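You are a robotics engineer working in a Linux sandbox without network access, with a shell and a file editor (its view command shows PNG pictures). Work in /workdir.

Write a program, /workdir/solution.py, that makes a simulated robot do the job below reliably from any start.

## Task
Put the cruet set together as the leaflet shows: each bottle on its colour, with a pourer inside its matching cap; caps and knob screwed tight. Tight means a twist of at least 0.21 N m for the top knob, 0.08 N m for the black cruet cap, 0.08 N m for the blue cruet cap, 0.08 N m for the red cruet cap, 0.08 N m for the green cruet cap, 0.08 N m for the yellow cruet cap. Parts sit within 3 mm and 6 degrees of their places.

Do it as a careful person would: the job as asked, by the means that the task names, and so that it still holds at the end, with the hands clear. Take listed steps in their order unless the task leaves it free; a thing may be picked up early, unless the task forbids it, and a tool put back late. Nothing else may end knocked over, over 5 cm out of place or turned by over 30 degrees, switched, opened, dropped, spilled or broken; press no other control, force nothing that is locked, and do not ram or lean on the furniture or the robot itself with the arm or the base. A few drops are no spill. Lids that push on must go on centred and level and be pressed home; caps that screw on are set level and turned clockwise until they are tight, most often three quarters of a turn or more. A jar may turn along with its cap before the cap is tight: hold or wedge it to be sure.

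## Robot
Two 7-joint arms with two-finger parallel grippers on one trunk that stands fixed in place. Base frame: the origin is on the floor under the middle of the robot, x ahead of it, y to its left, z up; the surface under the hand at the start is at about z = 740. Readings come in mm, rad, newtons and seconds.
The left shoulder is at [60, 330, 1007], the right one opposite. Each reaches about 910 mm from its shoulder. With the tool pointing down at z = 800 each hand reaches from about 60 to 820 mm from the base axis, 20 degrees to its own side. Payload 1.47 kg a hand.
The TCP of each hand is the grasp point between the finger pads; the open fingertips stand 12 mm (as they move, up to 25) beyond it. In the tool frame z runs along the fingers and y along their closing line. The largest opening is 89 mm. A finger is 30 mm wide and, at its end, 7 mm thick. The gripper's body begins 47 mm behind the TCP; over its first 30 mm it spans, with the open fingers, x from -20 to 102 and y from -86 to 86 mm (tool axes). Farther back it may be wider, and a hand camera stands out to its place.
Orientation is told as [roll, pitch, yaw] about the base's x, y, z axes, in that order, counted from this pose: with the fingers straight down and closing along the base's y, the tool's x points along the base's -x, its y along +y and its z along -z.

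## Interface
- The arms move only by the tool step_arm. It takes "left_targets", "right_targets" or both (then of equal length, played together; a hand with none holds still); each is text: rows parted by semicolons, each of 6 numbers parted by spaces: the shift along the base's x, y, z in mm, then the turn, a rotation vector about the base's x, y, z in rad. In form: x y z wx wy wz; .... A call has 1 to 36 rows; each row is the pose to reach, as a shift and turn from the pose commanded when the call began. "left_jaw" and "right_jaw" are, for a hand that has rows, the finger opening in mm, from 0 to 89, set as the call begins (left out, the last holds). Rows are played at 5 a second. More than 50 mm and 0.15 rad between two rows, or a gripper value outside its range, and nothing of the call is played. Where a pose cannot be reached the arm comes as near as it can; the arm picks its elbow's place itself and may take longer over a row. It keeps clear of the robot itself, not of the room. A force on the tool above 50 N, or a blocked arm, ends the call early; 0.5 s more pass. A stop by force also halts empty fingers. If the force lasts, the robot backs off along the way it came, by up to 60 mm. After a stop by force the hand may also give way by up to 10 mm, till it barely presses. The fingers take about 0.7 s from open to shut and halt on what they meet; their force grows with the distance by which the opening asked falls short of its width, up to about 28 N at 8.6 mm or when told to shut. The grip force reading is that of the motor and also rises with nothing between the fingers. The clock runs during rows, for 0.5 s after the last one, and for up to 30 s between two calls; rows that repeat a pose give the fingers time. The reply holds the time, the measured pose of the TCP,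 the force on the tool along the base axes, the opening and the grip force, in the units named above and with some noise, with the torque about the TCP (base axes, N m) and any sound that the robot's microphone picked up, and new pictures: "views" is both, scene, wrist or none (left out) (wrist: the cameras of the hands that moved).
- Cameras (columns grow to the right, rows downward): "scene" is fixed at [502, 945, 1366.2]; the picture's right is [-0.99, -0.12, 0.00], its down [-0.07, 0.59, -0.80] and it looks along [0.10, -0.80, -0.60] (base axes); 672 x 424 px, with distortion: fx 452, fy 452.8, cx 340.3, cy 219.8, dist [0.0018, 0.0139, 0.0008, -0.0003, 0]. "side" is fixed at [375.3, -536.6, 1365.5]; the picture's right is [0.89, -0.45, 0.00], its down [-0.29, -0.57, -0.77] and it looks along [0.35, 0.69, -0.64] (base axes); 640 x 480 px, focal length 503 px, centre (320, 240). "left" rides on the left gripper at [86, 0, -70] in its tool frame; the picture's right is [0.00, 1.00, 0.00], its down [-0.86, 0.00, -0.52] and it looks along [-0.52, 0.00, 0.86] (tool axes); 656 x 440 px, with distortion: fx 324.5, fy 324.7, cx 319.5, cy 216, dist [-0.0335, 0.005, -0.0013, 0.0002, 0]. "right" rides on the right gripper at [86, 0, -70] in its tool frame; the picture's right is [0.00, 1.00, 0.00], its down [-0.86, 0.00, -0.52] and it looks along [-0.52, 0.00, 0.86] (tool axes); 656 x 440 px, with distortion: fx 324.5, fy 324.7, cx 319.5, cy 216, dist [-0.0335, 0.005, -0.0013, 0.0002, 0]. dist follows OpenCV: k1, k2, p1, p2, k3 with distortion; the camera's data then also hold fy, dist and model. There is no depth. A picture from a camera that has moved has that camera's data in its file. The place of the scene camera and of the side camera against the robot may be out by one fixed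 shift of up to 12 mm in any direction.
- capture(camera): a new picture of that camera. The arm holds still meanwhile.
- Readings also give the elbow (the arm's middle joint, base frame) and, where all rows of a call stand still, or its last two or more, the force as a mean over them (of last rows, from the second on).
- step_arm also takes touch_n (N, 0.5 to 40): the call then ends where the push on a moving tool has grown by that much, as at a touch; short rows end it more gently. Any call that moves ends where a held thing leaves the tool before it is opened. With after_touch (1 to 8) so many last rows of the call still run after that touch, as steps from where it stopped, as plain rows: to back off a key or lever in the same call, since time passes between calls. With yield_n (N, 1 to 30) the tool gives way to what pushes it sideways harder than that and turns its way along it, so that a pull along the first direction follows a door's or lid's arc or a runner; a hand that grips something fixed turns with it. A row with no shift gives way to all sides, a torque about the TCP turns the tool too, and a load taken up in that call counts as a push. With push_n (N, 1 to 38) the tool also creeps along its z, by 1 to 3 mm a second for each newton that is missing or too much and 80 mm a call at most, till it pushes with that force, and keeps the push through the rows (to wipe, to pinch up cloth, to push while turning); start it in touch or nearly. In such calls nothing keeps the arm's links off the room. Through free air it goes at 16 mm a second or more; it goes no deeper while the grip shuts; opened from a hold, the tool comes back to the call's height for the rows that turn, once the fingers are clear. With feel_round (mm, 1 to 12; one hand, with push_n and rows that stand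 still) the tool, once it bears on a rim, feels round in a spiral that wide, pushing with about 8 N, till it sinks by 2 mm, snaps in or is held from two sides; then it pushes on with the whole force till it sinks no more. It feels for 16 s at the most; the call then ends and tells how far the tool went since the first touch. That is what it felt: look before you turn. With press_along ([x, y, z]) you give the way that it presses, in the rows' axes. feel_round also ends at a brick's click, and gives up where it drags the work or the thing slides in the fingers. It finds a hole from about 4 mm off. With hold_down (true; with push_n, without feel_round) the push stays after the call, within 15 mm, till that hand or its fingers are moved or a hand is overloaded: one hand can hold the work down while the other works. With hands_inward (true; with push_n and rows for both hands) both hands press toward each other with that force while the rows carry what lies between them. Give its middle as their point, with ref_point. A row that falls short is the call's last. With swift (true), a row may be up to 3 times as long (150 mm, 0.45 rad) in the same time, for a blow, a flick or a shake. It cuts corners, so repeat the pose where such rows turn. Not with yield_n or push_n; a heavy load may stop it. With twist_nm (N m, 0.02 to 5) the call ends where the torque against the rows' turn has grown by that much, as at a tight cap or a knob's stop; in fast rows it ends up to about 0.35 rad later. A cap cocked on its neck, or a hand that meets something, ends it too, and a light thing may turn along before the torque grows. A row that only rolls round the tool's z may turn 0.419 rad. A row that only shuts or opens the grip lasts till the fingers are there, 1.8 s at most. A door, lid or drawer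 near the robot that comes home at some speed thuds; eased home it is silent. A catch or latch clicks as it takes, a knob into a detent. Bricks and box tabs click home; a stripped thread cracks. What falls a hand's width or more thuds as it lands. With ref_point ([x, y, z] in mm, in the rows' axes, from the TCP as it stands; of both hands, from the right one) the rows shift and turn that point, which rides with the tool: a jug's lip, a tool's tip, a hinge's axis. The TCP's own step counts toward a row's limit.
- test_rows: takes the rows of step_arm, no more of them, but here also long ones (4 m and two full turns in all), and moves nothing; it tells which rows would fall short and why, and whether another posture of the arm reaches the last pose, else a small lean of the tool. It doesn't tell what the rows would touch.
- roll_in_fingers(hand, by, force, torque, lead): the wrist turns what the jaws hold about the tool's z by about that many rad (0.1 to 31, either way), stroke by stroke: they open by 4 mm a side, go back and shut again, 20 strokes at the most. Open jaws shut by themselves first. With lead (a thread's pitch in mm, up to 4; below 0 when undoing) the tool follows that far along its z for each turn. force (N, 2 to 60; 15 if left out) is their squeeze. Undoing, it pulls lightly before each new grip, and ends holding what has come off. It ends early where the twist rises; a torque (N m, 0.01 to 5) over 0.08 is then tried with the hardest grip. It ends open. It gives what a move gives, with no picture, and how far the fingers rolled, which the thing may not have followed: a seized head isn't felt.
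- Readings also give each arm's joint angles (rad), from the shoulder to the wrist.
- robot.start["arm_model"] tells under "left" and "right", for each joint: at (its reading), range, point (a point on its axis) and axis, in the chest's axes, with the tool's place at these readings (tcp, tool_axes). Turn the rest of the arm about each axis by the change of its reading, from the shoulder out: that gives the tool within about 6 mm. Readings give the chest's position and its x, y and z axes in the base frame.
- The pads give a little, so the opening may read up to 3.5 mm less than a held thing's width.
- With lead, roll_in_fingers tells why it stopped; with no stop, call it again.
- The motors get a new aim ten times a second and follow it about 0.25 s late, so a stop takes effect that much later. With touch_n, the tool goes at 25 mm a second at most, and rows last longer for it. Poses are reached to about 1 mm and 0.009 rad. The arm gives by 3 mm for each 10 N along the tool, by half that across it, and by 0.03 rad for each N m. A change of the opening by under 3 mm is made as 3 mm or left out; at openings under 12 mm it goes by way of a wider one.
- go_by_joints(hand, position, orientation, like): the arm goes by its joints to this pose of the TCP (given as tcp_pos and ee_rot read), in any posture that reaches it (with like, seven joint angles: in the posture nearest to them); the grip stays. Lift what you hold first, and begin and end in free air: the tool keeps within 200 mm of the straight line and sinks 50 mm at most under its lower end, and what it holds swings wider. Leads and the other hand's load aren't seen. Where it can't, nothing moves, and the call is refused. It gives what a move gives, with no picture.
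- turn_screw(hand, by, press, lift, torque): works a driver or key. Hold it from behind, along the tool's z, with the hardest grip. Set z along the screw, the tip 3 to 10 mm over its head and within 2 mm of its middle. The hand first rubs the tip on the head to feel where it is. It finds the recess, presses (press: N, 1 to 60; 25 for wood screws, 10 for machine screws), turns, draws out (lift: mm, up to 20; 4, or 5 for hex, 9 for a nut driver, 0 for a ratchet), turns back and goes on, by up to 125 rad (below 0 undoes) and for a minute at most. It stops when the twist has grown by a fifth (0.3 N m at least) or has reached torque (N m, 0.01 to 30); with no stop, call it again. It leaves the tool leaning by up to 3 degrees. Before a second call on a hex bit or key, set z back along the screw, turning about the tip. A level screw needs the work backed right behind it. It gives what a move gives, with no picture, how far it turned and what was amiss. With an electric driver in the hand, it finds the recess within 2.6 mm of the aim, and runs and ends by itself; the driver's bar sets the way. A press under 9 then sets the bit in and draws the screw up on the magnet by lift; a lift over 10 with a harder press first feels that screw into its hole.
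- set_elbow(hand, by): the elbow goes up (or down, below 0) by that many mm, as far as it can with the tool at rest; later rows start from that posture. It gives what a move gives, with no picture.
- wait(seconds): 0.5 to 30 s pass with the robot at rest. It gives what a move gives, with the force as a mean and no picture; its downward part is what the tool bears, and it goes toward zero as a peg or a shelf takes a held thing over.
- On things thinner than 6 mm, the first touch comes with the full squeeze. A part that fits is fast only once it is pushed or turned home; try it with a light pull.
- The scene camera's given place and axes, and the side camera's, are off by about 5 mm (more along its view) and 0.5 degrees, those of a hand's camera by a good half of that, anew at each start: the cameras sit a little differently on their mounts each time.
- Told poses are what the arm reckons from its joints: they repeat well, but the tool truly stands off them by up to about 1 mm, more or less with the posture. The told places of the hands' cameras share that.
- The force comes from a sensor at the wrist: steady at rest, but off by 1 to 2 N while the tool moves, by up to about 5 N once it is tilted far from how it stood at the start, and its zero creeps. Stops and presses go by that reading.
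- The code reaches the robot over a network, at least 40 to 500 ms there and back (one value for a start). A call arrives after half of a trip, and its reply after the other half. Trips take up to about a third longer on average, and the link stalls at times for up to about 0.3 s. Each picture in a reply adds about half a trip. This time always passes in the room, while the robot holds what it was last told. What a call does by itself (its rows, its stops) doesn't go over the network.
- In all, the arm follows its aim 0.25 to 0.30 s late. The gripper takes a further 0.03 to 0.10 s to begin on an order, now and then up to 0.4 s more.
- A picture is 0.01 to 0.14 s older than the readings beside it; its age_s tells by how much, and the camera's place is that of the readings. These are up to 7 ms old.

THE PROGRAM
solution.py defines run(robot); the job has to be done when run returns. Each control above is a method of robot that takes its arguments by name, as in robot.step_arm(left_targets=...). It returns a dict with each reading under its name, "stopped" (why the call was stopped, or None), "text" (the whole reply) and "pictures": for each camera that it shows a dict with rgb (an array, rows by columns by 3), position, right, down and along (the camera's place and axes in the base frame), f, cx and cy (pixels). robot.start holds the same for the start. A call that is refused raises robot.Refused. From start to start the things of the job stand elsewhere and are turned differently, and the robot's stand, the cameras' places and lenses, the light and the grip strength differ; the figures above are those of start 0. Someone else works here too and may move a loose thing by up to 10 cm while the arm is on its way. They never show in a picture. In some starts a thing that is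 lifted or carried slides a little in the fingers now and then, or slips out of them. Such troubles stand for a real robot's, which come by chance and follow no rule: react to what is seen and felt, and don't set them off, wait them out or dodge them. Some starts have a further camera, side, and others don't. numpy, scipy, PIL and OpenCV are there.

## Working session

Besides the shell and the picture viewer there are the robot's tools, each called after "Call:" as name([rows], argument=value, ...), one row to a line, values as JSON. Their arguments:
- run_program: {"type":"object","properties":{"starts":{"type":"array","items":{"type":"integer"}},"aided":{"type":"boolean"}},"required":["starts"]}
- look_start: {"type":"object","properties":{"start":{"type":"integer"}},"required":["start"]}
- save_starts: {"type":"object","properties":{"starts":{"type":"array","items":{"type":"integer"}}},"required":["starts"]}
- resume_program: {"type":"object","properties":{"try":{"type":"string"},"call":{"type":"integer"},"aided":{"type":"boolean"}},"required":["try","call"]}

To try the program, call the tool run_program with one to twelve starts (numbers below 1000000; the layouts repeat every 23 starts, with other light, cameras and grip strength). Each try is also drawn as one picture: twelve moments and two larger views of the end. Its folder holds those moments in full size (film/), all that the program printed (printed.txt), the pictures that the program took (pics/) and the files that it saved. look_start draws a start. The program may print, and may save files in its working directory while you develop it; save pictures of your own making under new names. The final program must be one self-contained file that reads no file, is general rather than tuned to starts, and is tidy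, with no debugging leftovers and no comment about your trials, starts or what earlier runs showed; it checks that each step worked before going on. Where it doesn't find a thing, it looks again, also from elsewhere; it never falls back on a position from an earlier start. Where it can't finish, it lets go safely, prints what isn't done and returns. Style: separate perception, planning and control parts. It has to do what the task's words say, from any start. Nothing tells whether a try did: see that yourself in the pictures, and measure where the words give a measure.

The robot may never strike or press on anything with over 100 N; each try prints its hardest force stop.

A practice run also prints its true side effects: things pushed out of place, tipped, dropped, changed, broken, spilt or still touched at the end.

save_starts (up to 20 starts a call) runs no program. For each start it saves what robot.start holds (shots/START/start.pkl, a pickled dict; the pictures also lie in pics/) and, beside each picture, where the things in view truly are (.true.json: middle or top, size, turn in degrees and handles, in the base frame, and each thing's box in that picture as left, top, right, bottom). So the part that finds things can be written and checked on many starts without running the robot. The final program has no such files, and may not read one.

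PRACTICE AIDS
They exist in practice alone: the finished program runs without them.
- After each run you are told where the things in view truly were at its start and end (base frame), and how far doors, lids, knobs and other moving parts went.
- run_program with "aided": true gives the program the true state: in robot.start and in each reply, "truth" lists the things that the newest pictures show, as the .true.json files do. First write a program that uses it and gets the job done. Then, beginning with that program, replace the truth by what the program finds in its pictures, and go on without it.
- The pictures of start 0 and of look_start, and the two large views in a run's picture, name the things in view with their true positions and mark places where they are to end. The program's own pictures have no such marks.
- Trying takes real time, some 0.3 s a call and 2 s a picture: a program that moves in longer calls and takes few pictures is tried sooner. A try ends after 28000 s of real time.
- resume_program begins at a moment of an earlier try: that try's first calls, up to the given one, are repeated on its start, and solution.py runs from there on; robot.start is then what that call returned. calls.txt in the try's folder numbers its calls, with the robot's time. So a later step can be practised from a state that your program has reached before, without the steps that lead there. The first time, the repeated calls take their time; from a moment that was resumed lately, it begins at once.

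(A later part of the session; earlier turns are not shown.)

```bash
cd /workdir; cat src/60_job*
```

```text
# --------------------------------------------------------------------------------------------
# The job: looking
# --------------------------------------------------------------------------------------------

# Where each camera goes to see the whole table (x, y, the hand's lean in degrees), and how these
# places are shifted from one survey to the next.
SURVEY = {"left": [(470, 600, 36), (670, 600, 33), (670, 380, 33), (670, 160, 33), (470, 160, 36), (470, 380, 36)],
          "right": [(470, -240, 36), (690, -240, 33), (690, -110, 33), (670, 20, 33), (470, 20, 36), (470, -110, 36)]}
SURVEY_SHIFTS = [(0, 0, 0), (-30, -60, 0), (15, 60, 0)]


class Lookout:
    """Moves the cameras about and keeps the bench up to date."""

    def __init__(self, robot):
        self.robot, self.bench = robot, Bench()
        self.arms = {side: Arm(robot, side) for side in SIDES}
        self.left, self.right = self.arms.values()
        self.finger_views = []
        self.survey_shifts = cycle(SURVEY_SHIFTS)

    def use(self, side):
        """An arm, with the other one out of its way."""
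        self.arms["left" if side == "right" else "right"].park(self.bench.relief())
        return self.arms[side]

    def look_from(self, arm, pose, opening=None):
        arm.travel(pose, self.bench.relief(), opening)
        if arm.aim.origin[2] > pose.origin[2] + 5 and arm.glide(pose, touch_n=4):
            raise Setback(f"the {arm.side} hand met something")
        return arm.look()

    def calibrate_cameras(self):
        finger_views = []
        for arm in self.arms.values():
            arm.home()
        for arm in self.arms.values():
            arm.glide(Pose(np.array([380, arm.shoulder[1], 930]), hand_axes(0.0, 25 * DEG)), jaw=0)
            views = [arm.look()]
            arm.grip(89)
            views.append(arm.look())
            find_fingers(arm.camera, views)
            calibrate(views)
            arm.camera.tint = table_tint(views[0])
            finger_views += views
        self.finger_views = finger_views

    def sweep(self):
        """Views of the whole table."""
        shift, views = next(self.survey_shifts), []
        for side in ("right", "left"):
            arm = self.use(side)
            for x, y, lean in SURVEY[side]:
                eye = np.array([x, y, TABLE + 315]) + shift
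                axes = hand_axes(arm.outward(eye), lean * DEG)
                views.append(self.look_from(arm, Pose(eye - axes @ EYE, axes), 89))
        return views

    def survey(self):
        """Finds the stand and the loose parts anew; returns whether it found all."""
        bench, views = self.bench, self.sweep()
        if not bench.mats:
            mats = find_mats(views)
            if len(mats) < 2:
                raise Setback("the mats were not found")
            *bench.mats, bench.leaflet = calibrate(self.finger_views, views, [*mats, find_leaflet(views, mats)])
        stand = find_stand(views, stand_with(tuple(bench.fitted)))
        if not stand:
            raise Setback("the stand was not found")
        bench.stand = replace(stand, shape=STAND)
        wanted = [part.kind for part in KIT if part not in bench.fitted]
        bench.loose = [upmost(part) for part in Finder(views, [stand, bench.leaflet], bench.mats, work_area(bench.mats)).find(wanted)]
        LOG('SURVEY', brief(stand), len(wanted), len(bench.loose), *map(brief, bench.loose))
        return len(bench.loose) == len(wanted)

    def see_stand(self, view, others=()):
        """Takes the stand's place from a view."""
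        bench = self.bench
        stand = track(bench.assembly(), [view], [*bench.loose, *others])
        if stand.score < 0.35:
            LOG('LOST', brief(stand))
            raise Setback("the stand is not where it was")
        bench.stand = replace(stand, shape=STAND)
        bench.stand = refine(bench.stand, [view], SLIDE_AND_TURN, [*bench.things(bench.stand), *others], (3, 2, 2))
        LOG('STAND', brief(stand), brief(bench.stand))

    def look_at_stand(self, step=KIT[0], twist=0):
        """A view with the left camera over a seat on the stand; the twist is in degrees."""
        arm, place = self.left, self.bench.on_stand(step).origin
        axes = hand_axes(arm.outward(place) + twist * DEG)
        view = self.look_from(arm, Pose(at_height(place, CRUISE) - axes @ [35, 0, 0], axes), 89)
        self.see_stand(view)
        return view

    def inspect(self, part, grasp):
        """Finds a loose part anew, from close by, with the hand that is to take it."""
        arm, bench = self.use(grasp.side), self.bench
        poses = viewpoints(arm, part, grasp.pose, bench.things(part), bench.relief(), 2 if stands(part) else 3)
        seen = find_again(part, [self.look_from(arm, pose, 89) for pose in poses], bench.things(part), bench.mats)
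        LOG('INSPECT', brief(part), '->', brief(seen)); near(self.robot, part)
        if not seen:
            raise Setback(f"the {part.name} is not where it was")
        bench.loose[bench.loose.index(part)] = seen
        return seen

    def see_load(self, view):
        """Takes the height of the left hand's load in its fingers, and the stand's place, from a view."""
        arm = self.left
        held = arm.load.at(arm.pose)
        arm.load = replace(arm.load, part=find_in_hand(held, view), pose=arm.pose)
        LOG('INHAND', arm.load.part.origin[2] - held.origin[2], brief(held)); near(self.robot, held)
        self.see_stand(view, [arm.load.part])

    def sees_on_rod(self, step):
        """Whether the short sleeve or the guard shows in its seat, from one of several sides."""
        bench = self.bench
        for twist in (0, 70, -70):
            view = self.look_at_stand(step, twist)
            seat = bench.on_stand(step)
            if step.shape is GUARD:
                seen = find_guard_turn(seat, view, bench.things())
            else:
                seen = refine(seat, [view], (2, 2, 4, 0, 0, 0), bench.things(), (6, 4, 3, 2))
            LOG('CHECK', step.name, seen.origin - seat.origin, '%.2f' % presence(seen, view, bench.things())); near(self.robot, seat)
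            if presence(seen, view, bench.things()) > LEAST_PRESENCE[step.shape] and norm(seen.origin - seat.origin) < 4:
                return True
        return False

    def feels_on_rod(self, step):
        """Whether the fingers, shut on the rod, find the long sleeve there."""
        arm, (station, width) = self.left, STANDING_GRIP[step.shape]
        self.look_at_stand(step)
        pose = grip_pose(self.bench.on_stand(step), station, width, arm.aim.axes)
        arm.travel(pose, self.bench.relief(), width + 14)
        approach(arm, pose)
        arm.grip(0)
        found = abs(arm.opening - width) < 3.5
        arm.grip(width + 14)
        return found

    def feel_seat(self, step):
        """How far the top of what is in a seat stands above that of a seated part."""
        seat = self.bench.on_stand(step)
        radial = heading_of(seat.origin - self.bench.stand.origin)
        self.look_at_stand(step, wrap(radial - self.left.outward(seat.origin), np.pi) / DEG)
        return touch_top(self.left, self.bench.on_stand(step))


# --------------------------------------------------------------------------------------------
# The job: fetching
# --------------------------------------------------------------------------------------------

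class Fetcher(Lookout):
    """Moves loose things about."""

    def choose(self, part, at_hand=None, keep_off=None):
        """The best grasp of a part that an arm can carry out, with a pose to let go at; that is None if it can go to its seat."""
        bench, relief = self.bench, self.bench.relief(part)
        if stands(part) and keep_off is None:
            for grasp in grasps(self.left, part, relief, straight=True)[:12]:
                if self.use("left").can_visit([(grasp.pose, None)], bench.relief()):
                    return grasp, None
        spots = free_spots(bench.relief(part, keep_off=keep_off), bench.mats)
        for grasp, release in islice(transfers(part, relief, spots, at_hand), 60):
            if self.use(grasp.side).can_visit([(grasp.pose, None), (release, grasp)], relief):
                return grasp, release
        return None, None

    def take(self, part, keep_off=None):
        """Looks closely at a part and picks it up. Returns it as it then is: in the left hand, or set down in a better way.

        Returns None if it cannot be taken.
        """
        bench = self.bench
        for arm in self.arms.values():
            if arm.wound_up:
                arm.park(bench.relief())
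        grasp, _ = self.choose(part, None, keep_off)
        if grasp:
            part = self.inspect(part, grasp)
            self.arms[grasp.side].raise_elbow()
            grasp, release = self.choose(part, grasp.side, keep_off)
        if not grasp:
            return None
        arm = self.arms[grasp.side]
        LOG('GRASP', arm.side, '%.1f' % grasp.merit, grasp.opening, arm.coordinates(grasp.pose), arm.coordinates(release) if release else 'final')
        pick(arm, grasp, bench.relief())
        bench.loose.remove(part)
        if not withdraw(arm):
            lever_off(arm, bench.relief())
            raise Setback(f"the {part.name} sat tight on the mat")
        if release:
            part = upmost(set_down(arm, release, bench.relief()))
            bench.loose.append(part)
        return part

    def make_room(self, place):
        """Moves one of the loose parts round a place away from it."""
        for part in sorted(self.bench.loose, key=lambda part: apart(part.middle, place) - part.shape.radius):
            if 10 < apart(part.middle, place) < 150 + part.shape.radius and self.take(part, keep_off=place):
                return
        raise Setback("there is no room for the hand")

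    def fetch(self, step):
        """Gets a part for this step into the left hand, upright."""
        for _ in range(7):
            parts = [part for part in self.bench.loose if part.kind == step.kind]
            if not parts:
                raise Setback(f"the {step.name} was not found")
            parts.sort(key=lambda part: 300 * part.tilt + apart(part.origin, self.left.shoulder))
            if not any(map(self.take, parts)):
                self.make_room(parts[0].middle)
            if self.left.load:
                return
        raise Setback(f"the {step.name} could not be stood up")

    def put_aside(self, arm):
        """Sets a load down at a free spot, or else where it was taken from."""
        relief = self.bench.relief()
        for spot in free_spots(self.bench.relief(keep_off=self.bench.stand.origin), self.bench.mats):
            for _, pose in set_downs(arm, arm.load, [spot], relief)[:3]:
                if arm.can_visit([(pose, arm.load)], relief):
                    set_down(arm, pose, relief)
                    return
        lower(arm, arm.aim.raised(TABLE - arm.load.at(arm.aim).skin()[:, 2].min()), 16, 3)
        let_go(arm, 6)

    def clear_hands(self):
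        """Lets go of everything and parks both hands."""
        for arm in sorted(self.arms.values(), key=lambda arm: not arm.load):
            if arm.load and (self.bench.relief().depth(arm.load.at(arm.pose).skin()) < -8 or withdraw(arm)):
                self.put_aside(arm)
            arm.load = None
            if arm.squeeze > 5:
                arm.grip(arm.opening + 8)
            arm.park(self.bench.relief())

    def draw_up_stand(self):
        """Brings the stand to where both hands can work on it, by its rod or by its knob."""
        bench = self.bench
        self.look_at_stand()
        if bench.work_spot is None or apart(bench.work_spot, bench.stand.origin) > 45:
            bench.work_spot = work_spot(bench.relief(bench.stand, *bench.fitted), bench.mats)
            LOG('SPOT', bench.work_spot)
            if apart(bench.work_spot, bench.stand.origin) > 30:
                arm, handle = self.use("left"), bench.on_stand(KIT[3]) if bench.fitted else bench.stand
                station, width = STANDING_GRIP[handle.shape]
                pose = grip_pose(handle, station, width, hand_axes(arm.outward(handle.origin)))
                pick(arm, Grasp("left", bench.assembly(), pose, width, 44), bench.relief())
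                arm.glide(arm.aim.raised(25), 8, rest=0)
                stand = set_down(arm, arm.load.pose_for(bench.work_spot, pose.axes), bench.relief(bench.stand, *bench.fitted))
                bench.stand = resting(STAND, stand.origin, TABLE, stand.heading)
                self.look_at_stand()


# --------------------------------------------------------------------------------------------
# The job: the leaflet's steps
# --------------------------------------------------------------------------------------------

class Assembler(Fetcher):
    """Goes through the leaflet's steps, looking before each and checking it afterwards."""
    SETBACKS_A_TASK, SETBACKS_IN_ALL = 6, 24

    def __init__(self, robot):
        super().__init__(robot)
        self.done, self.setbacks = set(), 0

    def set_up_stand(self, step):
        """Draws the stand up and looks at it from all sides, which also tells more closely how the left camera sits."""
        bench = self.bench
        self.draw_up_stand()
        views = [self.look_at_stand(step, twist) for twist in (45, 135, -135, -45)]
        bench.stand, = calibrate(self.finger_views, views, [bench.stand], bench.loose)
        LOG('CAL', brief(bench.stand), self.left.camera.shift, self.left.camera.turn * 1000)

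    def aim_at_seat(self, step):
        """Looks at the load and at its seat; returns the pose that puts the one in the other."""
        arm, bench = self.left, self.bench
        goal = seating(arm, arm.load, bench.on_stand(step), bench.relief())
        beside = goal.moved(-45 * goal.axes[:, 0] + (WAY_IN[step.shape][0] + 20) * UP)
        view = self.look_from(arm, arm.above(beside, arm.load, bench.relief()))
        self.see_load(view)
        seat = bench.on_stand(step)
        if step in BENEATH:
            below = BENEATH[step]
            neck = refine(bench.on_stand(below), [view], SLIDE, [arm.load.part, *bench.things(below)], (6, 4, 3, 2))
            LOG('NECK', (neck.origin - seat.origin)[:2], neck.score)
            if neck.score > 0.22 and apart(neck.origin, seat.origin) < 3:
                seat = replace(seat, origin=at_height(neck.origin, seat.origin[2]))
            elif not self.setbacks:
                raise Setback(f"the {below.name} does not show in its seat")
        return seating(arm, arm.load, seat, bench.relief())

    def off_seat(self, step):
        """How far the load is from its seat."""
        return self.left.load.at(self.left.pose).origin - self.bench.on_stand(step).origin

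    def insert(self, step):
        """Lowers the load into its seat. If it stops on a rim, it aims anew and then also feels round for the hole."""
        arm, (entry, inside, rest) = self.left, WAY_IN[step.shape]
        for attempt in range(3):
            goal = self.aim_at_seat(step).raised(rest)
            arm.travel(goal, self.bench.relief())
            if abs(lower(arm, goal, entry - rest + 7, 1.5)) > 2.5:
                self.see_load(arm.look())
            if attempt and inside < self.off_seat(step)[2] < entry + 4:
                arm.play([arm.aim] * 3, feel_round=4, push_n=6)
                lower(arm, arm.aim.raised(rest - self.off_seat(step)[2]), entry, 1.5)
                self.see_load(arm.look())
            off = self.off_seat(step)
            if (off[2] < inside and norm(off[:2]) < 5) or not withdraw(arm):
                return
        raise Setback(f"the {step.name} did not go in")

    def take_out(self, part):
        """Takes hold of a part that sits askew under the left hand."""
        arm, (station, width) = self.left, STANDING_GRIP[part.shape]
        pose = grip_pose(part, station, width, arm.aim.axes)
        arm.grip(width + 30)
        lower(arm, pose.raised(4), 12, np.inf)
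        arm.grip(0)
        if arm.opening > 5:
            arm.load = Grasp("left", part, arm.pose, arm.opening, width + 30)

    def check_seat(self, step):
        """Finds out and notes whether a part of the kit is in its seat. One that sits askew is taken out."""
        bench = self.bench
        self.use("left")
        if step.shape in LEAST_PRESENCE:
            there = seated = self.sees_on_rod(step)
        elif step.shape is LONG_SLEEVE:
            there = seated = self.feels_on_rod(step)
        else:
            proud = self.feel_seat(step)
            there, seated = proud > -3.4, -1.5 < proud < (WAY_IN[step.shape][1] if step.shape in THREADS else 1.5)
        bench.fitted = [part for part in KIT if (seated if part is step else part in bench.fitted)]
        self.done.discard(("fit", None if seated else step))
        if there and not seated:
            self.take_out(bench.on_stand(step).raised(proud))
            raise Setback(f"the {step.name} sat askew")
        return seated

    def require(self, step):
        if not self.check_seat(step):
            raise Setback(f"the {step.name} is not in its seat")

    def fit(self, step):
        arm = self.left
        LOG('==== FIT', step.name)
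        if self.setbacks and self.check_seat(step):
            return
        if self.setbacks and step in BENEATH:
            self.require(BENEATH[step])
        self.fetch(step)
        self.insert(step)
        part = let_go(arm, 4)
        if step.shape in THREADS:
            begin = grip_pose(part, *STANDING_GRIP[step.shape], hand_axes(arm.outward(part.origin) + 2.3))
            Screwing(arm, step.shape, begin, 4.6).run_down(1 if step.shape is KNOB else 2.1, 0.06)
        self.require(step)

    def align_guard(self, step):
        """Turns the guard till its rings are right over the stand's."""
        arm, bench = self.use("left"), self.bench
        for _ in range(4):
            view = self.look_at_stand()
            seat = bench.on_stand(step)
            guard = find_guard_turn(seat, view, bench.things(step))
            error = wrap(guard.heading - seat.heading, SLOT_ANGLE)
            LOG('GUARD', '%.1f' % (error / DEG), brief(guard)); near(self.robot, guard); near(self.robot, bench.stand)
            if abs(error) < 1.2 * DEG:
                return
            pose = ring_grip(arm, guard, bench.relief(step))
            arm.travel(pose, bench.relief(), RING_WIDTH + 10)
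            approach(arm, pose)
            clasp(arm, RING_WIDTH)
            arm.play([pose.moved(turn=-UP * angle, about=seat.origin) for angle in np.linspace(0, error, 8)])
            arm.grip(RING_WIDTH + 10)
        raise Setback("the guard's rings are not over the stand's")

    def hold_stand(self):
        """Presses the stand down with the right hand."""
        bench = self.bench
        for _ in range(3):
            pose = pressing(self.right, bench.stand, bench.relief())
            if self.right.clearance(pose.raised(2), 0, bench.relief()) < 0:
                self.make_room(pose.to_base(-80 * UP))
        arm = self.use("right")
        arm.travel(pose, bench.relief(), 0)
        arm.raise_elbow()
        approach(arm, pose.raised(6))
        if not arm.glide(pose.raised(-6), 1, touch_n=3):
            raise Setback("the right hand missed the stand")
        arm.glide(arm.aim.raised(-4), 1)

    def check_tight(self, part, screwing, strokes):
        if not screwing.tighten(strokes):
            raise Setback(f"the {part.name} did not get tight")
        if touch_top(self.left, part) > 1.6:
            screwing.undo(1.5)
            raise Setback(f"the {part.name} is not screwed home")

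    def tighten_knob(self, step):
        LOG('==== TIGHTEN knob')
        arm, bench = self.left, self.bench
        self.draw_up_stand()
        self.hold_stand()
        self.look_at_stand()
        knob = bench.on_stand(step)
        begin = grip_pose(knob.raised(4), *STANDING_GRIP[KNOB], hand_axes(arm.outward(knob.origin) + 2.3))
        arm.travel(begin, bench.relief(), 42)
        approach(arm, begin)
        screwing = Screwing(arm, KNOB, begin, 4.6)
        screwing.run_down(8, 0.09)
        self.check_tight(knob, screwing, 3)
        self.clear_hands()

    def turn_stand(self, angle):
        """Turns the stand clockwise by its knob, lifted just enough to be free of the table."""
        arm, bench = self.left, self.bench
        knob = bench.on_stand(KIT[3])
        begin = grip_pose(knob, *STANDING_GRIP[KNOB], hand_axes(arm.outward(knob.origin) + angle / 2))
        arm.travel(begin, bench.relief(), 42)
        approach(arm, begin)
        clasp(arm, STANDING_GRIP[KNOB][1])
        arm.glide(begin.raised(4.5), 2)
        arm.glide(begin.moved(4.5 * UP, -UP * angle), swing=0.1, twist_nm=0.2)
        arm.glide(Pose(begin.origin, arm.aim.axes), 2)
        arm.grip(42)
        bench.stand = bench.stand.moved(turn=UP * begin.turn_to(arm.pose))

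    def turn_needed(self, step):
        """How far the stand has to turn clockwise for a slot to face the right hand; a little past that will do."""
        heading = self.bench.stand.heading if self.bench.stand else 0.0
        return (heading + heading_of(-step.origin) - HOLD_HEADING + 0.2) % (2 * np.pi) - 0.2

    def present(self, step):
        """Turns the stand till a slot faces the right hand."""
        for _ in range(5):
            self.draw_up_stand()
            LOG('AHEAD', self.turn_needed(step))
            if self.turn_needed(step) < 0.2:
                return
            self.turn_stand(min(self.turn_needed(step), 3))
        raise Setback("the stand did not turn")

    def tighten_cap(self, step):
        LOG('==== TIGHTEN', step.name)
        left, right, bench = self.left, self.right, self.bench
        if self.setbacks:
            self.require(step)
        self.present(step)
        cap = bench.on_stand(step)
        hold = holding(replace(cap, origin=at_height(cap.origin, bench.stand.middle[2])))
        ready = hold.moved(-70 * level(HOLD_HEADING))
        if norm(right.pose.origin - ready.origin) > 30:
            self.use("right").travel(ready, bench.relief(), 60)
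            right.raise_elbow()
        approach(right, ready)
        approach(right, hold)
        clasp(right, 41)
        axes = hand_axes(HOLD_HEADING)
        view = self.look_from(left, Pose(at_height(cap.origin, CRUISE) - axes @ [20, 0, 0], axes), 42)
        seen = refine(cap, [view], SLIDE, bench.things(step), (8, 6, 4, 3, 2))
        LOG('CAP', seen.origin - cap.origin, seen.score); near(self.robot, cap)
        begin = grip_pose(seen, *STANDING_GRIP[CAP], hand_axes(HOLD_HEADING + 45 * DEG))
        left.glide(replace(begin, origin=at_height(begin.origin, CRUISE)))
        approach(left, begin)
        self.check_tight(seen, Screwing(left, CAP, begin, 90 * DEG), 14)
        right.grip(60)
        right.glide(ready, 15)

    def tasks(self):
        """What is still to be done, in order: for each a verb, a part of the kit and the method."""
        short_sleeve, guard, long_sleeve, knob, *cruet_parts = KIT
        tasks = [("make ready for", short_sleeve, self.set_up_stand), ("fit", short_sleeve, self.fit),
                 ("fit", guard, self.fit), ("align", guard, self.align_guard), ("fit", long_sleeve, self.fit),
                 ("fit", knob, self.fit), ("tighten", knob, self.tighten_knob), ("check", guard, self.align_guard),
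                 *(("fit", step, self.fit) for step in cruet_parts),
                 *(("tighten", cap, self.tighten_cap) for cap in sorted(KIT[-5:], key=self.turn_needed))]
        return [task for task in tasks if task[:2] not in self.done]

    def get_bearings(self):
        if not self.finger_views:
            self.calibrate_cameras()
        if self.setbacks:
            self.clear_hands()
        if not self.survey() and not self.setbacks:
            self.survey()

    def run(self):
        """Does the tasks; after a setback it lets go, looks over the table and takes up what is left."""
        total = RESTORE(self)
        while self.tasks() and self.setbacks < self.SETBACKS_A_TASK and total < self.SETBACKS_IN_ALL:
            verb, step, method = self.tasks()[0]
            try:
                if self.setbacks or not self.bench.stand:
                    self.get_bearings()
                SAVE(self)
                method(step)
                self.done.add((verb, step))
                self.setbacks = 0
            except (Setback, self.robot.Refused) as setback:
                print(f"Setback on trying to {verb} the {step.name}: {setback}")
                self.setbacks, total = self.setbacks + 1, total + 1
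        for _ in range(3):
            with suppress(Setback, self.robot.Refused):
                self.clear_hands()
                break
        left_over = "; ".join(f"{verb} the {step.name}" for verb, step, _ in self.tasks())
        print(f"Not done: {left_over}." if left_over else "The cruet set is assembled.")


def run(robot):
    Assembler(robot).run()
```

```bash
cd /workdir; cat src/40_pl* src/45_pl*
```

```text
# --------------------------------------------------------------------------------------------
# Planning: reach, clearance and routes
# --------------------------------------------------------------------------------------------

def box_points(boxes, spacing):
    """Points all over the faces of boxes."""
    found = []
    for box in boxes:
        bounds = box.reshape(3, 2)
        grid = np.array(list(product(*(np.linspace(a, b, int(np.ceil((b - a) / spacing)) + 1) for a, b in bounds))))
        found.append(grid[((grid == bounds[:, 0]) | (grid == bounds[:, 1])).any(1)])
    return np.vstack(found)


@lru_cache(maxsize=None)
def hand_points(opening):
    """Points on the fingers, closely spaced, and on the rest of the hand (tool axes)."""
    boxes = finger_boxes(opening)
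    slim = boxes[:, 4] > fingertip(opening) - 50
    return box_points(boxes[slim], 4), box_points([*boxes[~slim], *HAND_BOXES], 14)


class Relief:
    """The height of whatever stands on the table, on a grid of 1 mm."""
    CORNER, SIZE = np.array([200, -450]), np.array([780, 1250])

    def __init__(self, things):
        heights = np.full(self.SIZE, TABLE, np.float32)
        hulls = [thing.to_base(hull) for thing in things for hull in thing.shape.hulls]
        for hull in sorted(hulls, key=lambda points: points[:, 2].max()):
            cells = np.rint(hull[:, :2] - self.CORNER).astype(np.int32)
            cv2.fillConvexPoly(heights, cv2.convexHull(cells[:, ::-1].copy()), float(hull[:, 2].max()))
        self.widened = {0: heights}

    def under(self, points, margin=0):
        """The greatest height within a margin of each point."""
        if margin not in self.widened:
            known = max(m for m in self.widened if m < margin)
            heights = self.widened[known]
            for m in range(known, margin):
                heights = cv2.dilate(heights, cv2.getStructuringElement((cv2.MORPH_CROSS, cv2.MORPH_RECT)[m % 2], (3, 3)))
            self.widened[margin] = heights
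        cells = np.clip(np.rint(points[..., :2] - self.CORNER).astype(int), 0, self.SIZE - 1)
        return self.widened[margin][cells[..., 0], cells[..., 1]]

    def depth(self, points, margin=0):
        """How far the points have to rise to keep that margin from everything."""
        return (self.under(points, margin) - points[:, 2]).max()


SIDES = ("left", "right")
CRUISE = TABLE + 205


class Reach:
    """The geometry of one arm. A pose's coordinates are its place, its heading and its lean as a rotation vector."""
    STRETCH, FOLDED = 638, 215  # shoulder to wrist
    UPPER_ARM, FOREARM = 298, 351
    WRIST = box_points(np.array([(-120, 45, -50, 50, -50, 0)], float), 25)

    def __init__(self, side):
        self.side = side
        self.shoulder = np.array([60.0, 330.0 if side == "left" else -330.0, 1007.0])

    def outward(self, place):
        return heading_of(place[:2] - self.shoulder[:2])

    def coordinates(self, pose):
        pointing, outward = pose.axes[:, 2], self.outward(pose.origin)
        lean = np.array([pointing[1], -pointing[0], 0]) / np.sinc(np.arccos(min(1.0, -pointing[2])) / np.pi)
        heading = heading_of(turned(-lean) @ pose.axes[:, 0])
        return np.array([*pose.origin, outward + wrap(heading - outward), *lean[:2]])

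    @staticmethod
    def pose_at(coordinates):
        return Pose(coordinates[:3], turned([*coordinates[4:], 0]) @ hand_axes(coordinates[3]))

    def elbow(self, wrist):
        span = wrist - self.shoulder
        length = norm(span)
        along = min(self.UPPER_ARM, (length ** 2 + self.UPPER_ARM ** 2 - self.FOREARM ** 2) / (2 * length))
        return self.shoulder + along * span / length + np.sqrt(self.UPPER_ARM ** 2 - along ** 2) * unit(across(UP, span))

    def wrist(self, pose):
        """The wrist joint stands off the tool's axis, on the side of the elbow; its x points back to that axis."""
        pointing = pose.axes[:, 2]
        side = -level(self.outward(pose.origin))
        for _ in range(2):
            side = unit(across(self.elbow(pose.origin - 247 * pointing + 76 * side) - pose.origin, pointing))
        return Pose(pose.origin - 247 * pointing + 76 * side, np.column_stack([-side, np.cross(pointing, side), -pointing]))

    def twist(self, pose):
        """The angle of the last joint."""
        return heading_of(pose.axes[:, 0] @ self.wrist(pose).axes)

    def allows(self, pose):
        """Whether a pose is in reach and well away from those in which the tool's axis meets the elbow."""
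        wrist = self.wrist(pose)
        elbow = across(self.elbow(wrist.origin) - pose.origin, pose.axes[:, 2])
        return (abs(self.twist(pose)) < 2.55 and self.FOLDED < norm(wrist.origin - self.shoulder) < self.STRETCH
                and norm(elbow) > 110 + 1.2 * max(0, elbow[2]) * (pose.axes[:, 2] @ level(self.outward(pose.origin)) > 0))

    def bulk(self, pose, opening):
        """Points on the fingers, and on the rest of the hand and the wrist."""
        fingers, rest = (pose.to_base(points) for points in hand_points(round(opening)))
        return fingers, np.vstack([rest, self.wrist(pose).to_base(self.WRIST)])

    def clearance(self, pose, opening, relief):
        """The room that the hand has to all sides if it comes straight down to a pose; -1 if it has none."""
        fingers, rest = self.bulk(pose, opening)
        room = -1
        for margin in (0, 1, 2, 3, 5, 8):
            if relief.depth(fingers, margin) > -1 or relief.depth(rest, margin + 6) > -4:
                break
            room = margin
        return room

    def above(self, pose, load, relief):
        """The pose, raised till the load and the hand, however far it is open, are well clear of everything."""
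        points = [load.at(pose).skin()] if load else []
        points = np.vstack(points + [np.vstack(self.bulk(pose, opening)) for opening in ([load.width] if load else [20, 89])])
        return pose.raised(max(0, relief.depth(points, 14) + 14, MAT + 38 - points[:, 2].min()))

    def headroom(self, pose):
        """How far a pose can be raised."""
        span = self.wrist(pose).origin - self.shoulder
        return np.sqrt(max(0, (self.STRETCH - 8) ** 2 - span[:2] @ span[:2])) - span[2]

    def line(self, start, goal, step, swing=0.13):
        """Poses that lead straight to a goal, each at most a step and a swing from the last."""
        a, b = self.coordinates(start), self.coordinates(goal)
        count = 1 + int(max(norm(b[:3] - a[:3]) / step, norm(b[3:] - a[3:]) / swing))
        while True:
            poses = [self.pose_at(c) for c in np.linspace(a, b, count + 1)]
            if all(norm(p.turn_to(q)) <= swing for p, q in zip(poses, poses[1:])):
                return poses[1:]
            count += 1

    def route(self, start, goal, load, relief):
        """Poses that lead from above a start to above a goal, closely spaced where they descend.

        A load is kept low; an empty hand goes far at full height.
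        """
        way = [start, *self.line(start, goal, 7.5, 0.034)]
        least = np.array([self.above(pose, load, relief).origin[2] for pose in way])
        if not load and apart(start.origin, goal.origin) > 150:
            least = np.maximum(least, [min(CRUISE, pose.origin[2] + self.headroom(pose)) for pose in way])
        index = np.arange(len(way))
        heights = (ndimage.maximum_filter1d(least, 5) - 6 * abs(index - index[:, None])).max(1)
        heights = np.minimum(np.maximum.accumulate(heights), np.maximum.accumulate(heights[::-1])[::-1])
        rows = (index % 4 == 0) | (index == index[-1]) | (np.gradient(heights) < -1.8)
        return [way[i].raised(heights[i] - way[i].origin[2]) for i in index[rows]]


# --------------------------------------------------------------------------------------------
# Planning: grasps, and moves that bring a part upright and within the left hand's reach
# --------------------------------------------------------------------------------------------

LEANS = (-38 * DEG, 58.1 * DEG)  # the camera is on the lower side below zero


@dataclass(eq=False)
class Grasp:
    """A hand's pose on a part; it also stands for the load while the hand holds it."""
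    side: str
    part: Part
    pose: Pose
    width: float
    opening: float
    merit: float = 0.0

    def at(self, pose):
        """The part when the hand has a pose."""
        return self.part.carried(self.pose, pose)

    def pose_for(self, origin, axes):
        """The pose with these tool axes that puts the part's foot at a point."""
        return Pose(origin - self.at(Pose(np.zeros(3), axes)).origin, axes)


def stands(part):
    return part.tilt < 15 * DEG


def grip_pose(part, station, width, axes, depth=8.0, aside=0.0):
    """The pose that has a point of the part's axis so deep between the pads and so far off their middle."""
    return Pose(part.along(station) - axes @ [aside, 0, fingertip(width) - depth], axes)


def grip_options(part, straight):
    """Tool axes, height on the part's axis, width, depth and offset on the pads of all ways to take a part."""
    if straight:
        settle = turned(np.cross(UP, part.axis)) if part.shape is GUARD else np.eye(3)
        return [(settle @ hand_axes(h), *STANDING_GRIP[part.shape], 8, 0) for h in headings(360, 7.5)]
    if abs(part.axis[2]) > 0.9:
        grip = (STANDING_GRIP if stands(part) else LYING_GRIP)[part.shape]
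        leans = (0, 15, 28, 40) if stands(part) else (-35, 0, 15, 30, 45, 55)
        return [(hand_axes(h, lean * DEG), *grip, depth, aside) for h, lean, depth, aside
                in product(headings(360, 15), leans, (8, 4), (0,) if stands(part) else (-9, 0, 9))]
    crosswise = [turned(roll * DEG * part.axis) @ hand_axes(part.heading + flip, lean * DEG)
                 for flip, lean, roll in product((0, np.pi), (-35, -25, -15, 0, 15, 30, 45, 55), (0, -12, 12, -24, 24))
                 if roll == 0 or lean in (-15, 0, 15, 30)]
    options = [(axes, *LYING_GRIP[part.shape], depth, aside) for axes, depth, aside in product(crosswise, (9, 6, 4), (0, -5, 5, -9, 9))]
    if part.shape.height < 75:
        options += [(hand_axes(part.heading + flip, lean * DEG), part.shape.height / 2, part.shape.height, depth, 0)
                    for flip, lean, depth in product((-np.pi / 2, np.pi / 2), (0, 15, 30), (3, 0, -3))]
    return options


def possible_grasps(reach, part, relief, options):
    """Those of the ways to take a part that an arm can come down to."""
    for axes, station, width, depth, aside in options:
        pose = grip_pose(part, station, width, axes, depth, aside)
        shut = pose.to_base(hand_points(round(width + 1.5))[0])
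        if relief.depth(shut) > -1 or not (reach.allows(pose) and reach.allows(pose.raised(120))):
            continue
        if width != part.shape.height and part.shape.distance(part.to_own(shut)).min() < 0:
            continue
        rooms = {gap: reach.clearance(pose, width + 2 * gap, relief) for gap in (6, 4, 2.5)}
        gap = max(rooms, key=lambda g: min(g, rooms[g] + 0.5))
        merit = (min(gap, rooms[gap] + 0.5, 3.5) + 0.1 * (gap + rooms[gap]) + 0.3 * depth - 0.1 * abs(aside)
                 - np.arccos(min(1.0, -axes[2, 2])) - 3 * abs(axes[2, 1]) - 0.2 * abs(reach.twist(pose)))
        if rooms[gap] >= 0:
            yield Grasp(reach.side, part, pose, width, width + 2 * gap, merit)


def grasps(reach, part, relief, straight=False):
    """The grasps of a part, the best first; straight ones are along the part's axis."""
    return sorted(possible_grasps(reach, part, relief, grip_options(part, straight)), key=lambda grasp: -grasp.merit)


def free_spots(relief, mats, count=8):
    """Flat free places that suit both arms, the roomiest first."""
    grid = np.array(list(product(np.arange(-260, 0, 15) + mats[1].origin[0], range(-200, 301, 15))))
    heights = relief.under(grid)
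    flat = abs(relief.under(grid[:, None] + 30 * level(headings(360, 45))[:, :2]) - heights[:, None]).max(1) < 1
    room = sum(relief.under(grid, margin) < heights + 11 for margin in (30, 45, 60, 80, 100))
    stretch = sum(np.maximum(abs(norm(grid - Reach(side).shoulder[:2], axis=1) - 500) - 30, 0) for side in SIDES)
    spots = []
    for i in np.argsort(stretch / 40 - room + 0.5 * (heights > TABLE) + abs(grid[:, 0] - mats[1].origin[0] + 225) / 200):
        if flat[i] and room[i] and heights[i] <= MAT + 1 and all(apart(grid[i], spot) > 40 for spot in spots) and len(spots) < count:
            spots.append(at_height(grid[i], heights[i]))
    return spots


def work_left(part):
    """A measure of the handling that a part still needs at a free spot: it is best stood up with its top toward the arm."""
    if stands(part):
        return 4 * part.tilt
    away = abs(wrap(heading_of(-part.axis) - Reach("left").outward(part.origin), np.pi if part.shape in SLEEVES else 2 * np.pi))
    return 10 + 10 * part.tilt + 2 * away


def set_down_leans(part, axes, rests):
    """The leans at which a hand that took a part with these axes can let it go to rest at one of these tilts.

    A part that is nearly upright rights itself.
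    """
    shape, (x, y, z) = part.shape, part.axis @ axes
    slant = 0.0 if stands(part) else min(13 * DEG, 0.42 * np.arctan2(shape.tubes[0, 4], shape.middle))
    tilts = {sign * tilt for tilt in (*rests, slant) for sign in ((1, -1) if tilt < 3 else (1,))}
    leans = {round(wrap(np.arctan2(x, -z) - tilt, np.pi if shape in SLEEVES else 2 * np.pi), 4) for tilt in tilts}
    return [lean for lean in sorted(leans) if LEANS[0] < lean < LEANS[1] and abs(y) < 0.7]


def can_be_stood_up(part, relief):
    """Whether one of the hands can take a part so as to stand it up in one go."""
    options = [option for option in grip_options(part, False)
               if abs(part.axis @ option[0][:, 1]) < 0.1 and set_down_leans(part, option[0], [0.0])]
    return any(grasp.merit > 2.5 for side in SIDES for grasp in possible_grasps(Reach(side), part, relief, options))


def set_downs(reach, grasp, spots, relief):
    """Merits and poses of the ways in which a hand can set its load down, the best first."""
    found = []
    leans = set_down_leans(grasp.part, grasp.pose.axes, grasp.part.shape.rests) or [0.0]
    for lean, heading in product(leans, headings(360, 20)):
        axes = hand_axes(heading, lean)
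        hanging = upmost(grasp.at(Pose(np.zeros(3), axes)))
        foot = at_height(hanging.middle, hanging.skin()[:, 2].min())
        fall = max(0, foot[2] + 1.1 - (hand_points(round(grasp.width))[0] @ axes[2]).min())
        for rank, spot in enumerate(spots if fall < (2.5 if stands(hanging) else 12) else []):
            pose = Pose(spot - foot + fall * UP, axes)
            if not reach.allows(pose) or relief.depth(grasp.at(pose).skin(), 8) > 0.5:
                continue
            if reach.clearance(pose, grasp.width + 12, relief) >= 5 and reach.allows(pose.raised(120)):
                awkward = abs(reach.twist(pose)) * (0.2 + abs(lean))
                found.append((-work_left(upmost(grasp.at(pose))) - 0.3 * fall - 0.3 * rank - awkward, pose))
                break
    return sorted(found, key=lambda option: -option[0])


def transfers(part, relief, spots, at_hand):
    """Grasps, each with a pose to let go at, that bring a part to one of the spots and nearer to standing.

    The best come first, with a preference for the side that is at hand. Those after which the part
    still cannot be stood up come last.
    """
    found = []
    for reach in map(Reach, SIDES):
        tried = Counter()
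        for grasp in grasps(reach, part, relief):
            slant = tuple(np.rint(8 * part.axis @ grasp.pose.axes))
            tried[slant] += 1
            if tried[slant] > (2 if stands(part) else 6):
                continue
            for rank, (merit, pose) in enumerate(set_downs(reach, grasp, spots, relief)):
                after = upmost(grasp.at(pose))
                if (rank < 3 or not stands(after)) and (work_left(after) < work_left(part) - 1 or apart(after.middle, part.middle) > 30):
                    found.append((grasp.merit + merit + 1.5 * (reach.side == at_hand), grasp, pose, after))
    promising, others = {}, []
    for _, grasp, pose, after in sorted(found, key=lambda option: -option[0]):
        key = (*np.rint(after.middle / 10), *np.rint(8 * after.axis))
        if key not in promising and len(promising) < 30:
            promising[key] = stands(after) or can_be_stood_up(after, relief)
        if promising.get(key):
            yield grasp, pose
        else:
            others.append((grasp, pose))
    yield from others


# --------------------------------------------------------------------------------------------
# Planning: viewpoints, and the work at the stand
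# --------------------------------------------------------------------------------------------

EYE = np.array([86.0, 0.0, -70.0])  # tool axes


def best_pose(options, purpose):
    """The best of several poses, each given after its merit."""
    if not options:
        raise Setback(f"there is no way to {purpose}")
    return max(options, key=lambda option: option[0])[1]


def viewpoints(reach, part, like, others, relief, count):
    """Poses, turned much like a given one, from which a hand's camera sees a part close by and from several sides."""
    outward, size = reach.outward(part.middle), np.hypot(part.shape.radius, part.shape.height / 2)
    screens = [other for other in others if apart(other.middle, part.middle) < other.shape.radius + 150]
    heading, options = reach.coordinates(like)[3], []
    attitudes = [*product([heading, *(outward + np.radians([-90, -45, 0, 45, 90]))], (0, 22)), (outward, 40)]
    for (heading, lean), aside in product(attitudes, (-55, 0, 55)):
        axes = hand_axes(heading, lean * DEG)
        pose = reach.above(Pose(part.middle - axes @ [35 - 0.3 * size, aside, 70 + 0.6 * size], axes), None, relief)
        ray = pose.to_own(part.middle) - EYE
        if reach.allows(pose) and 3 * DEG < np.arctan2(-ray[0], ray[2]) < 33 * DEG:
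            seen = 1 - screened(part.skin(), pose.to_base(EYE), screens).mean()
            options.append((4 * seen - norm(ray) / 100 - 0.3 * norm(like.turn_to(pose)) - (lean / 35) ** 3, unit(axes @ ray), pose))
    chosen = []
    for _ in range(min(count, len(options))):
        chosen.append(max(options, key=lambda o: o[0] - sum(2 * ramp(norm(o[1] - c[1]), 0.65, 0) for c in chosen)))
    return sorted((option[2] for option in chosen), key=lambda pose: -norm(like.turn_to(pose)))


def work_spot(relief, mats):
    """A roomy place for the stand, near the robot and in front of the gap between the mats."""
    gap = np.mean([mat.origin[:2] for mat in mats], 0)
    grid = np.array(list(product(np.arange(max(400, gap[0] - 250), 600, 10), np.arange(60, 350, 10))))
    room = sum(relief.under(grid, margin) < MAT + 9 for margin in (105, 115, 125, 140, 155, 170))
    merit = room - norm((grid - [425, gap[1] + 15]) / [30, 60], axis=1) - 100 * (relief.under(grid, 102) > TABLE)
    return at_height(grid[merit.argmax()], TABLE)


def seating(reach, load, seat, relief):
    """The pose in which a hand holds its load in its seat with the most room for its fingers."""
    upright = load.pose.axes.T @ load.part.axes
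    options = []
    for heading in headings(360, 72 if seat.shape is GUARD else 9):
        pose = load.pose_for(seat.origin, seat.axes @ tilted(heading, 0) @ upright.T)
        if reach.allows(pose):
            room = reach.clearance(pose.raised(WAY_IN[seat.shape][2]), load.width + 8, relief)
            options.append((room - abs(reach.twist(pose)), pose))
    return best_pose(options, f"reach the seat of the {seat.name}")


def pressing(reach, stand, relief):
    """A pose in which shut fingers bear on the stand's rim, between two slots, with the hand well out of the way."""
    options = []
    for slot, swing, lean in product(range(5), range(-45, 46, 15), (60, 52, 45)):
        outward = stand.heading + (slot + 0.5) * SLOT_ANGLE
        heading = wrap(outward + np.pi + swing * DEG)
        axes = hand_axes(heading, lean * DEG)
        pose = Pose(stand.middle + 82 * level(outward) - axes @ [-15, 0, fingertip(0)], axes)
        if 70 * DEG < heading < 120 * DEG:
            options.append((reach.clearance(pose.raised(2), 0, relief) - abs(heading - 95 * DEG) + lean / 20, pose))
    return best_pose(options, "hold the stand")


def ring_grip(reach, guard, relief):
    """A pose in which the fingers take one of the guard's rings by its sides, with the hand leaning off the rod."""
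    options = []
    for slot in SLOTS:
        ring = replace(guard, origin=guard.to_base(slot))
        pose = grip_pose(ring, 2.3, RING_WIDTH, hand_axes(heading_of(ring.origin - guard.origin), -20 * DEG), 6, -6)
        if reach.allows(pose):
            options.append((reach.clearance(pose, RING_WIDTH + 10, relief) - abs(reach.twist(pose)), pose))
    return best_pose(options, "turn the guard")


HOLD_HEADING = 95 * DEG


def holding(bottle):
    """The pose in which the right hand grips a bottle from the side, just above the guard."""
    return grip_pose(bottle, 62, 42, hand_axes(HOLD_HEADING, 87 * DEG), 9)
```

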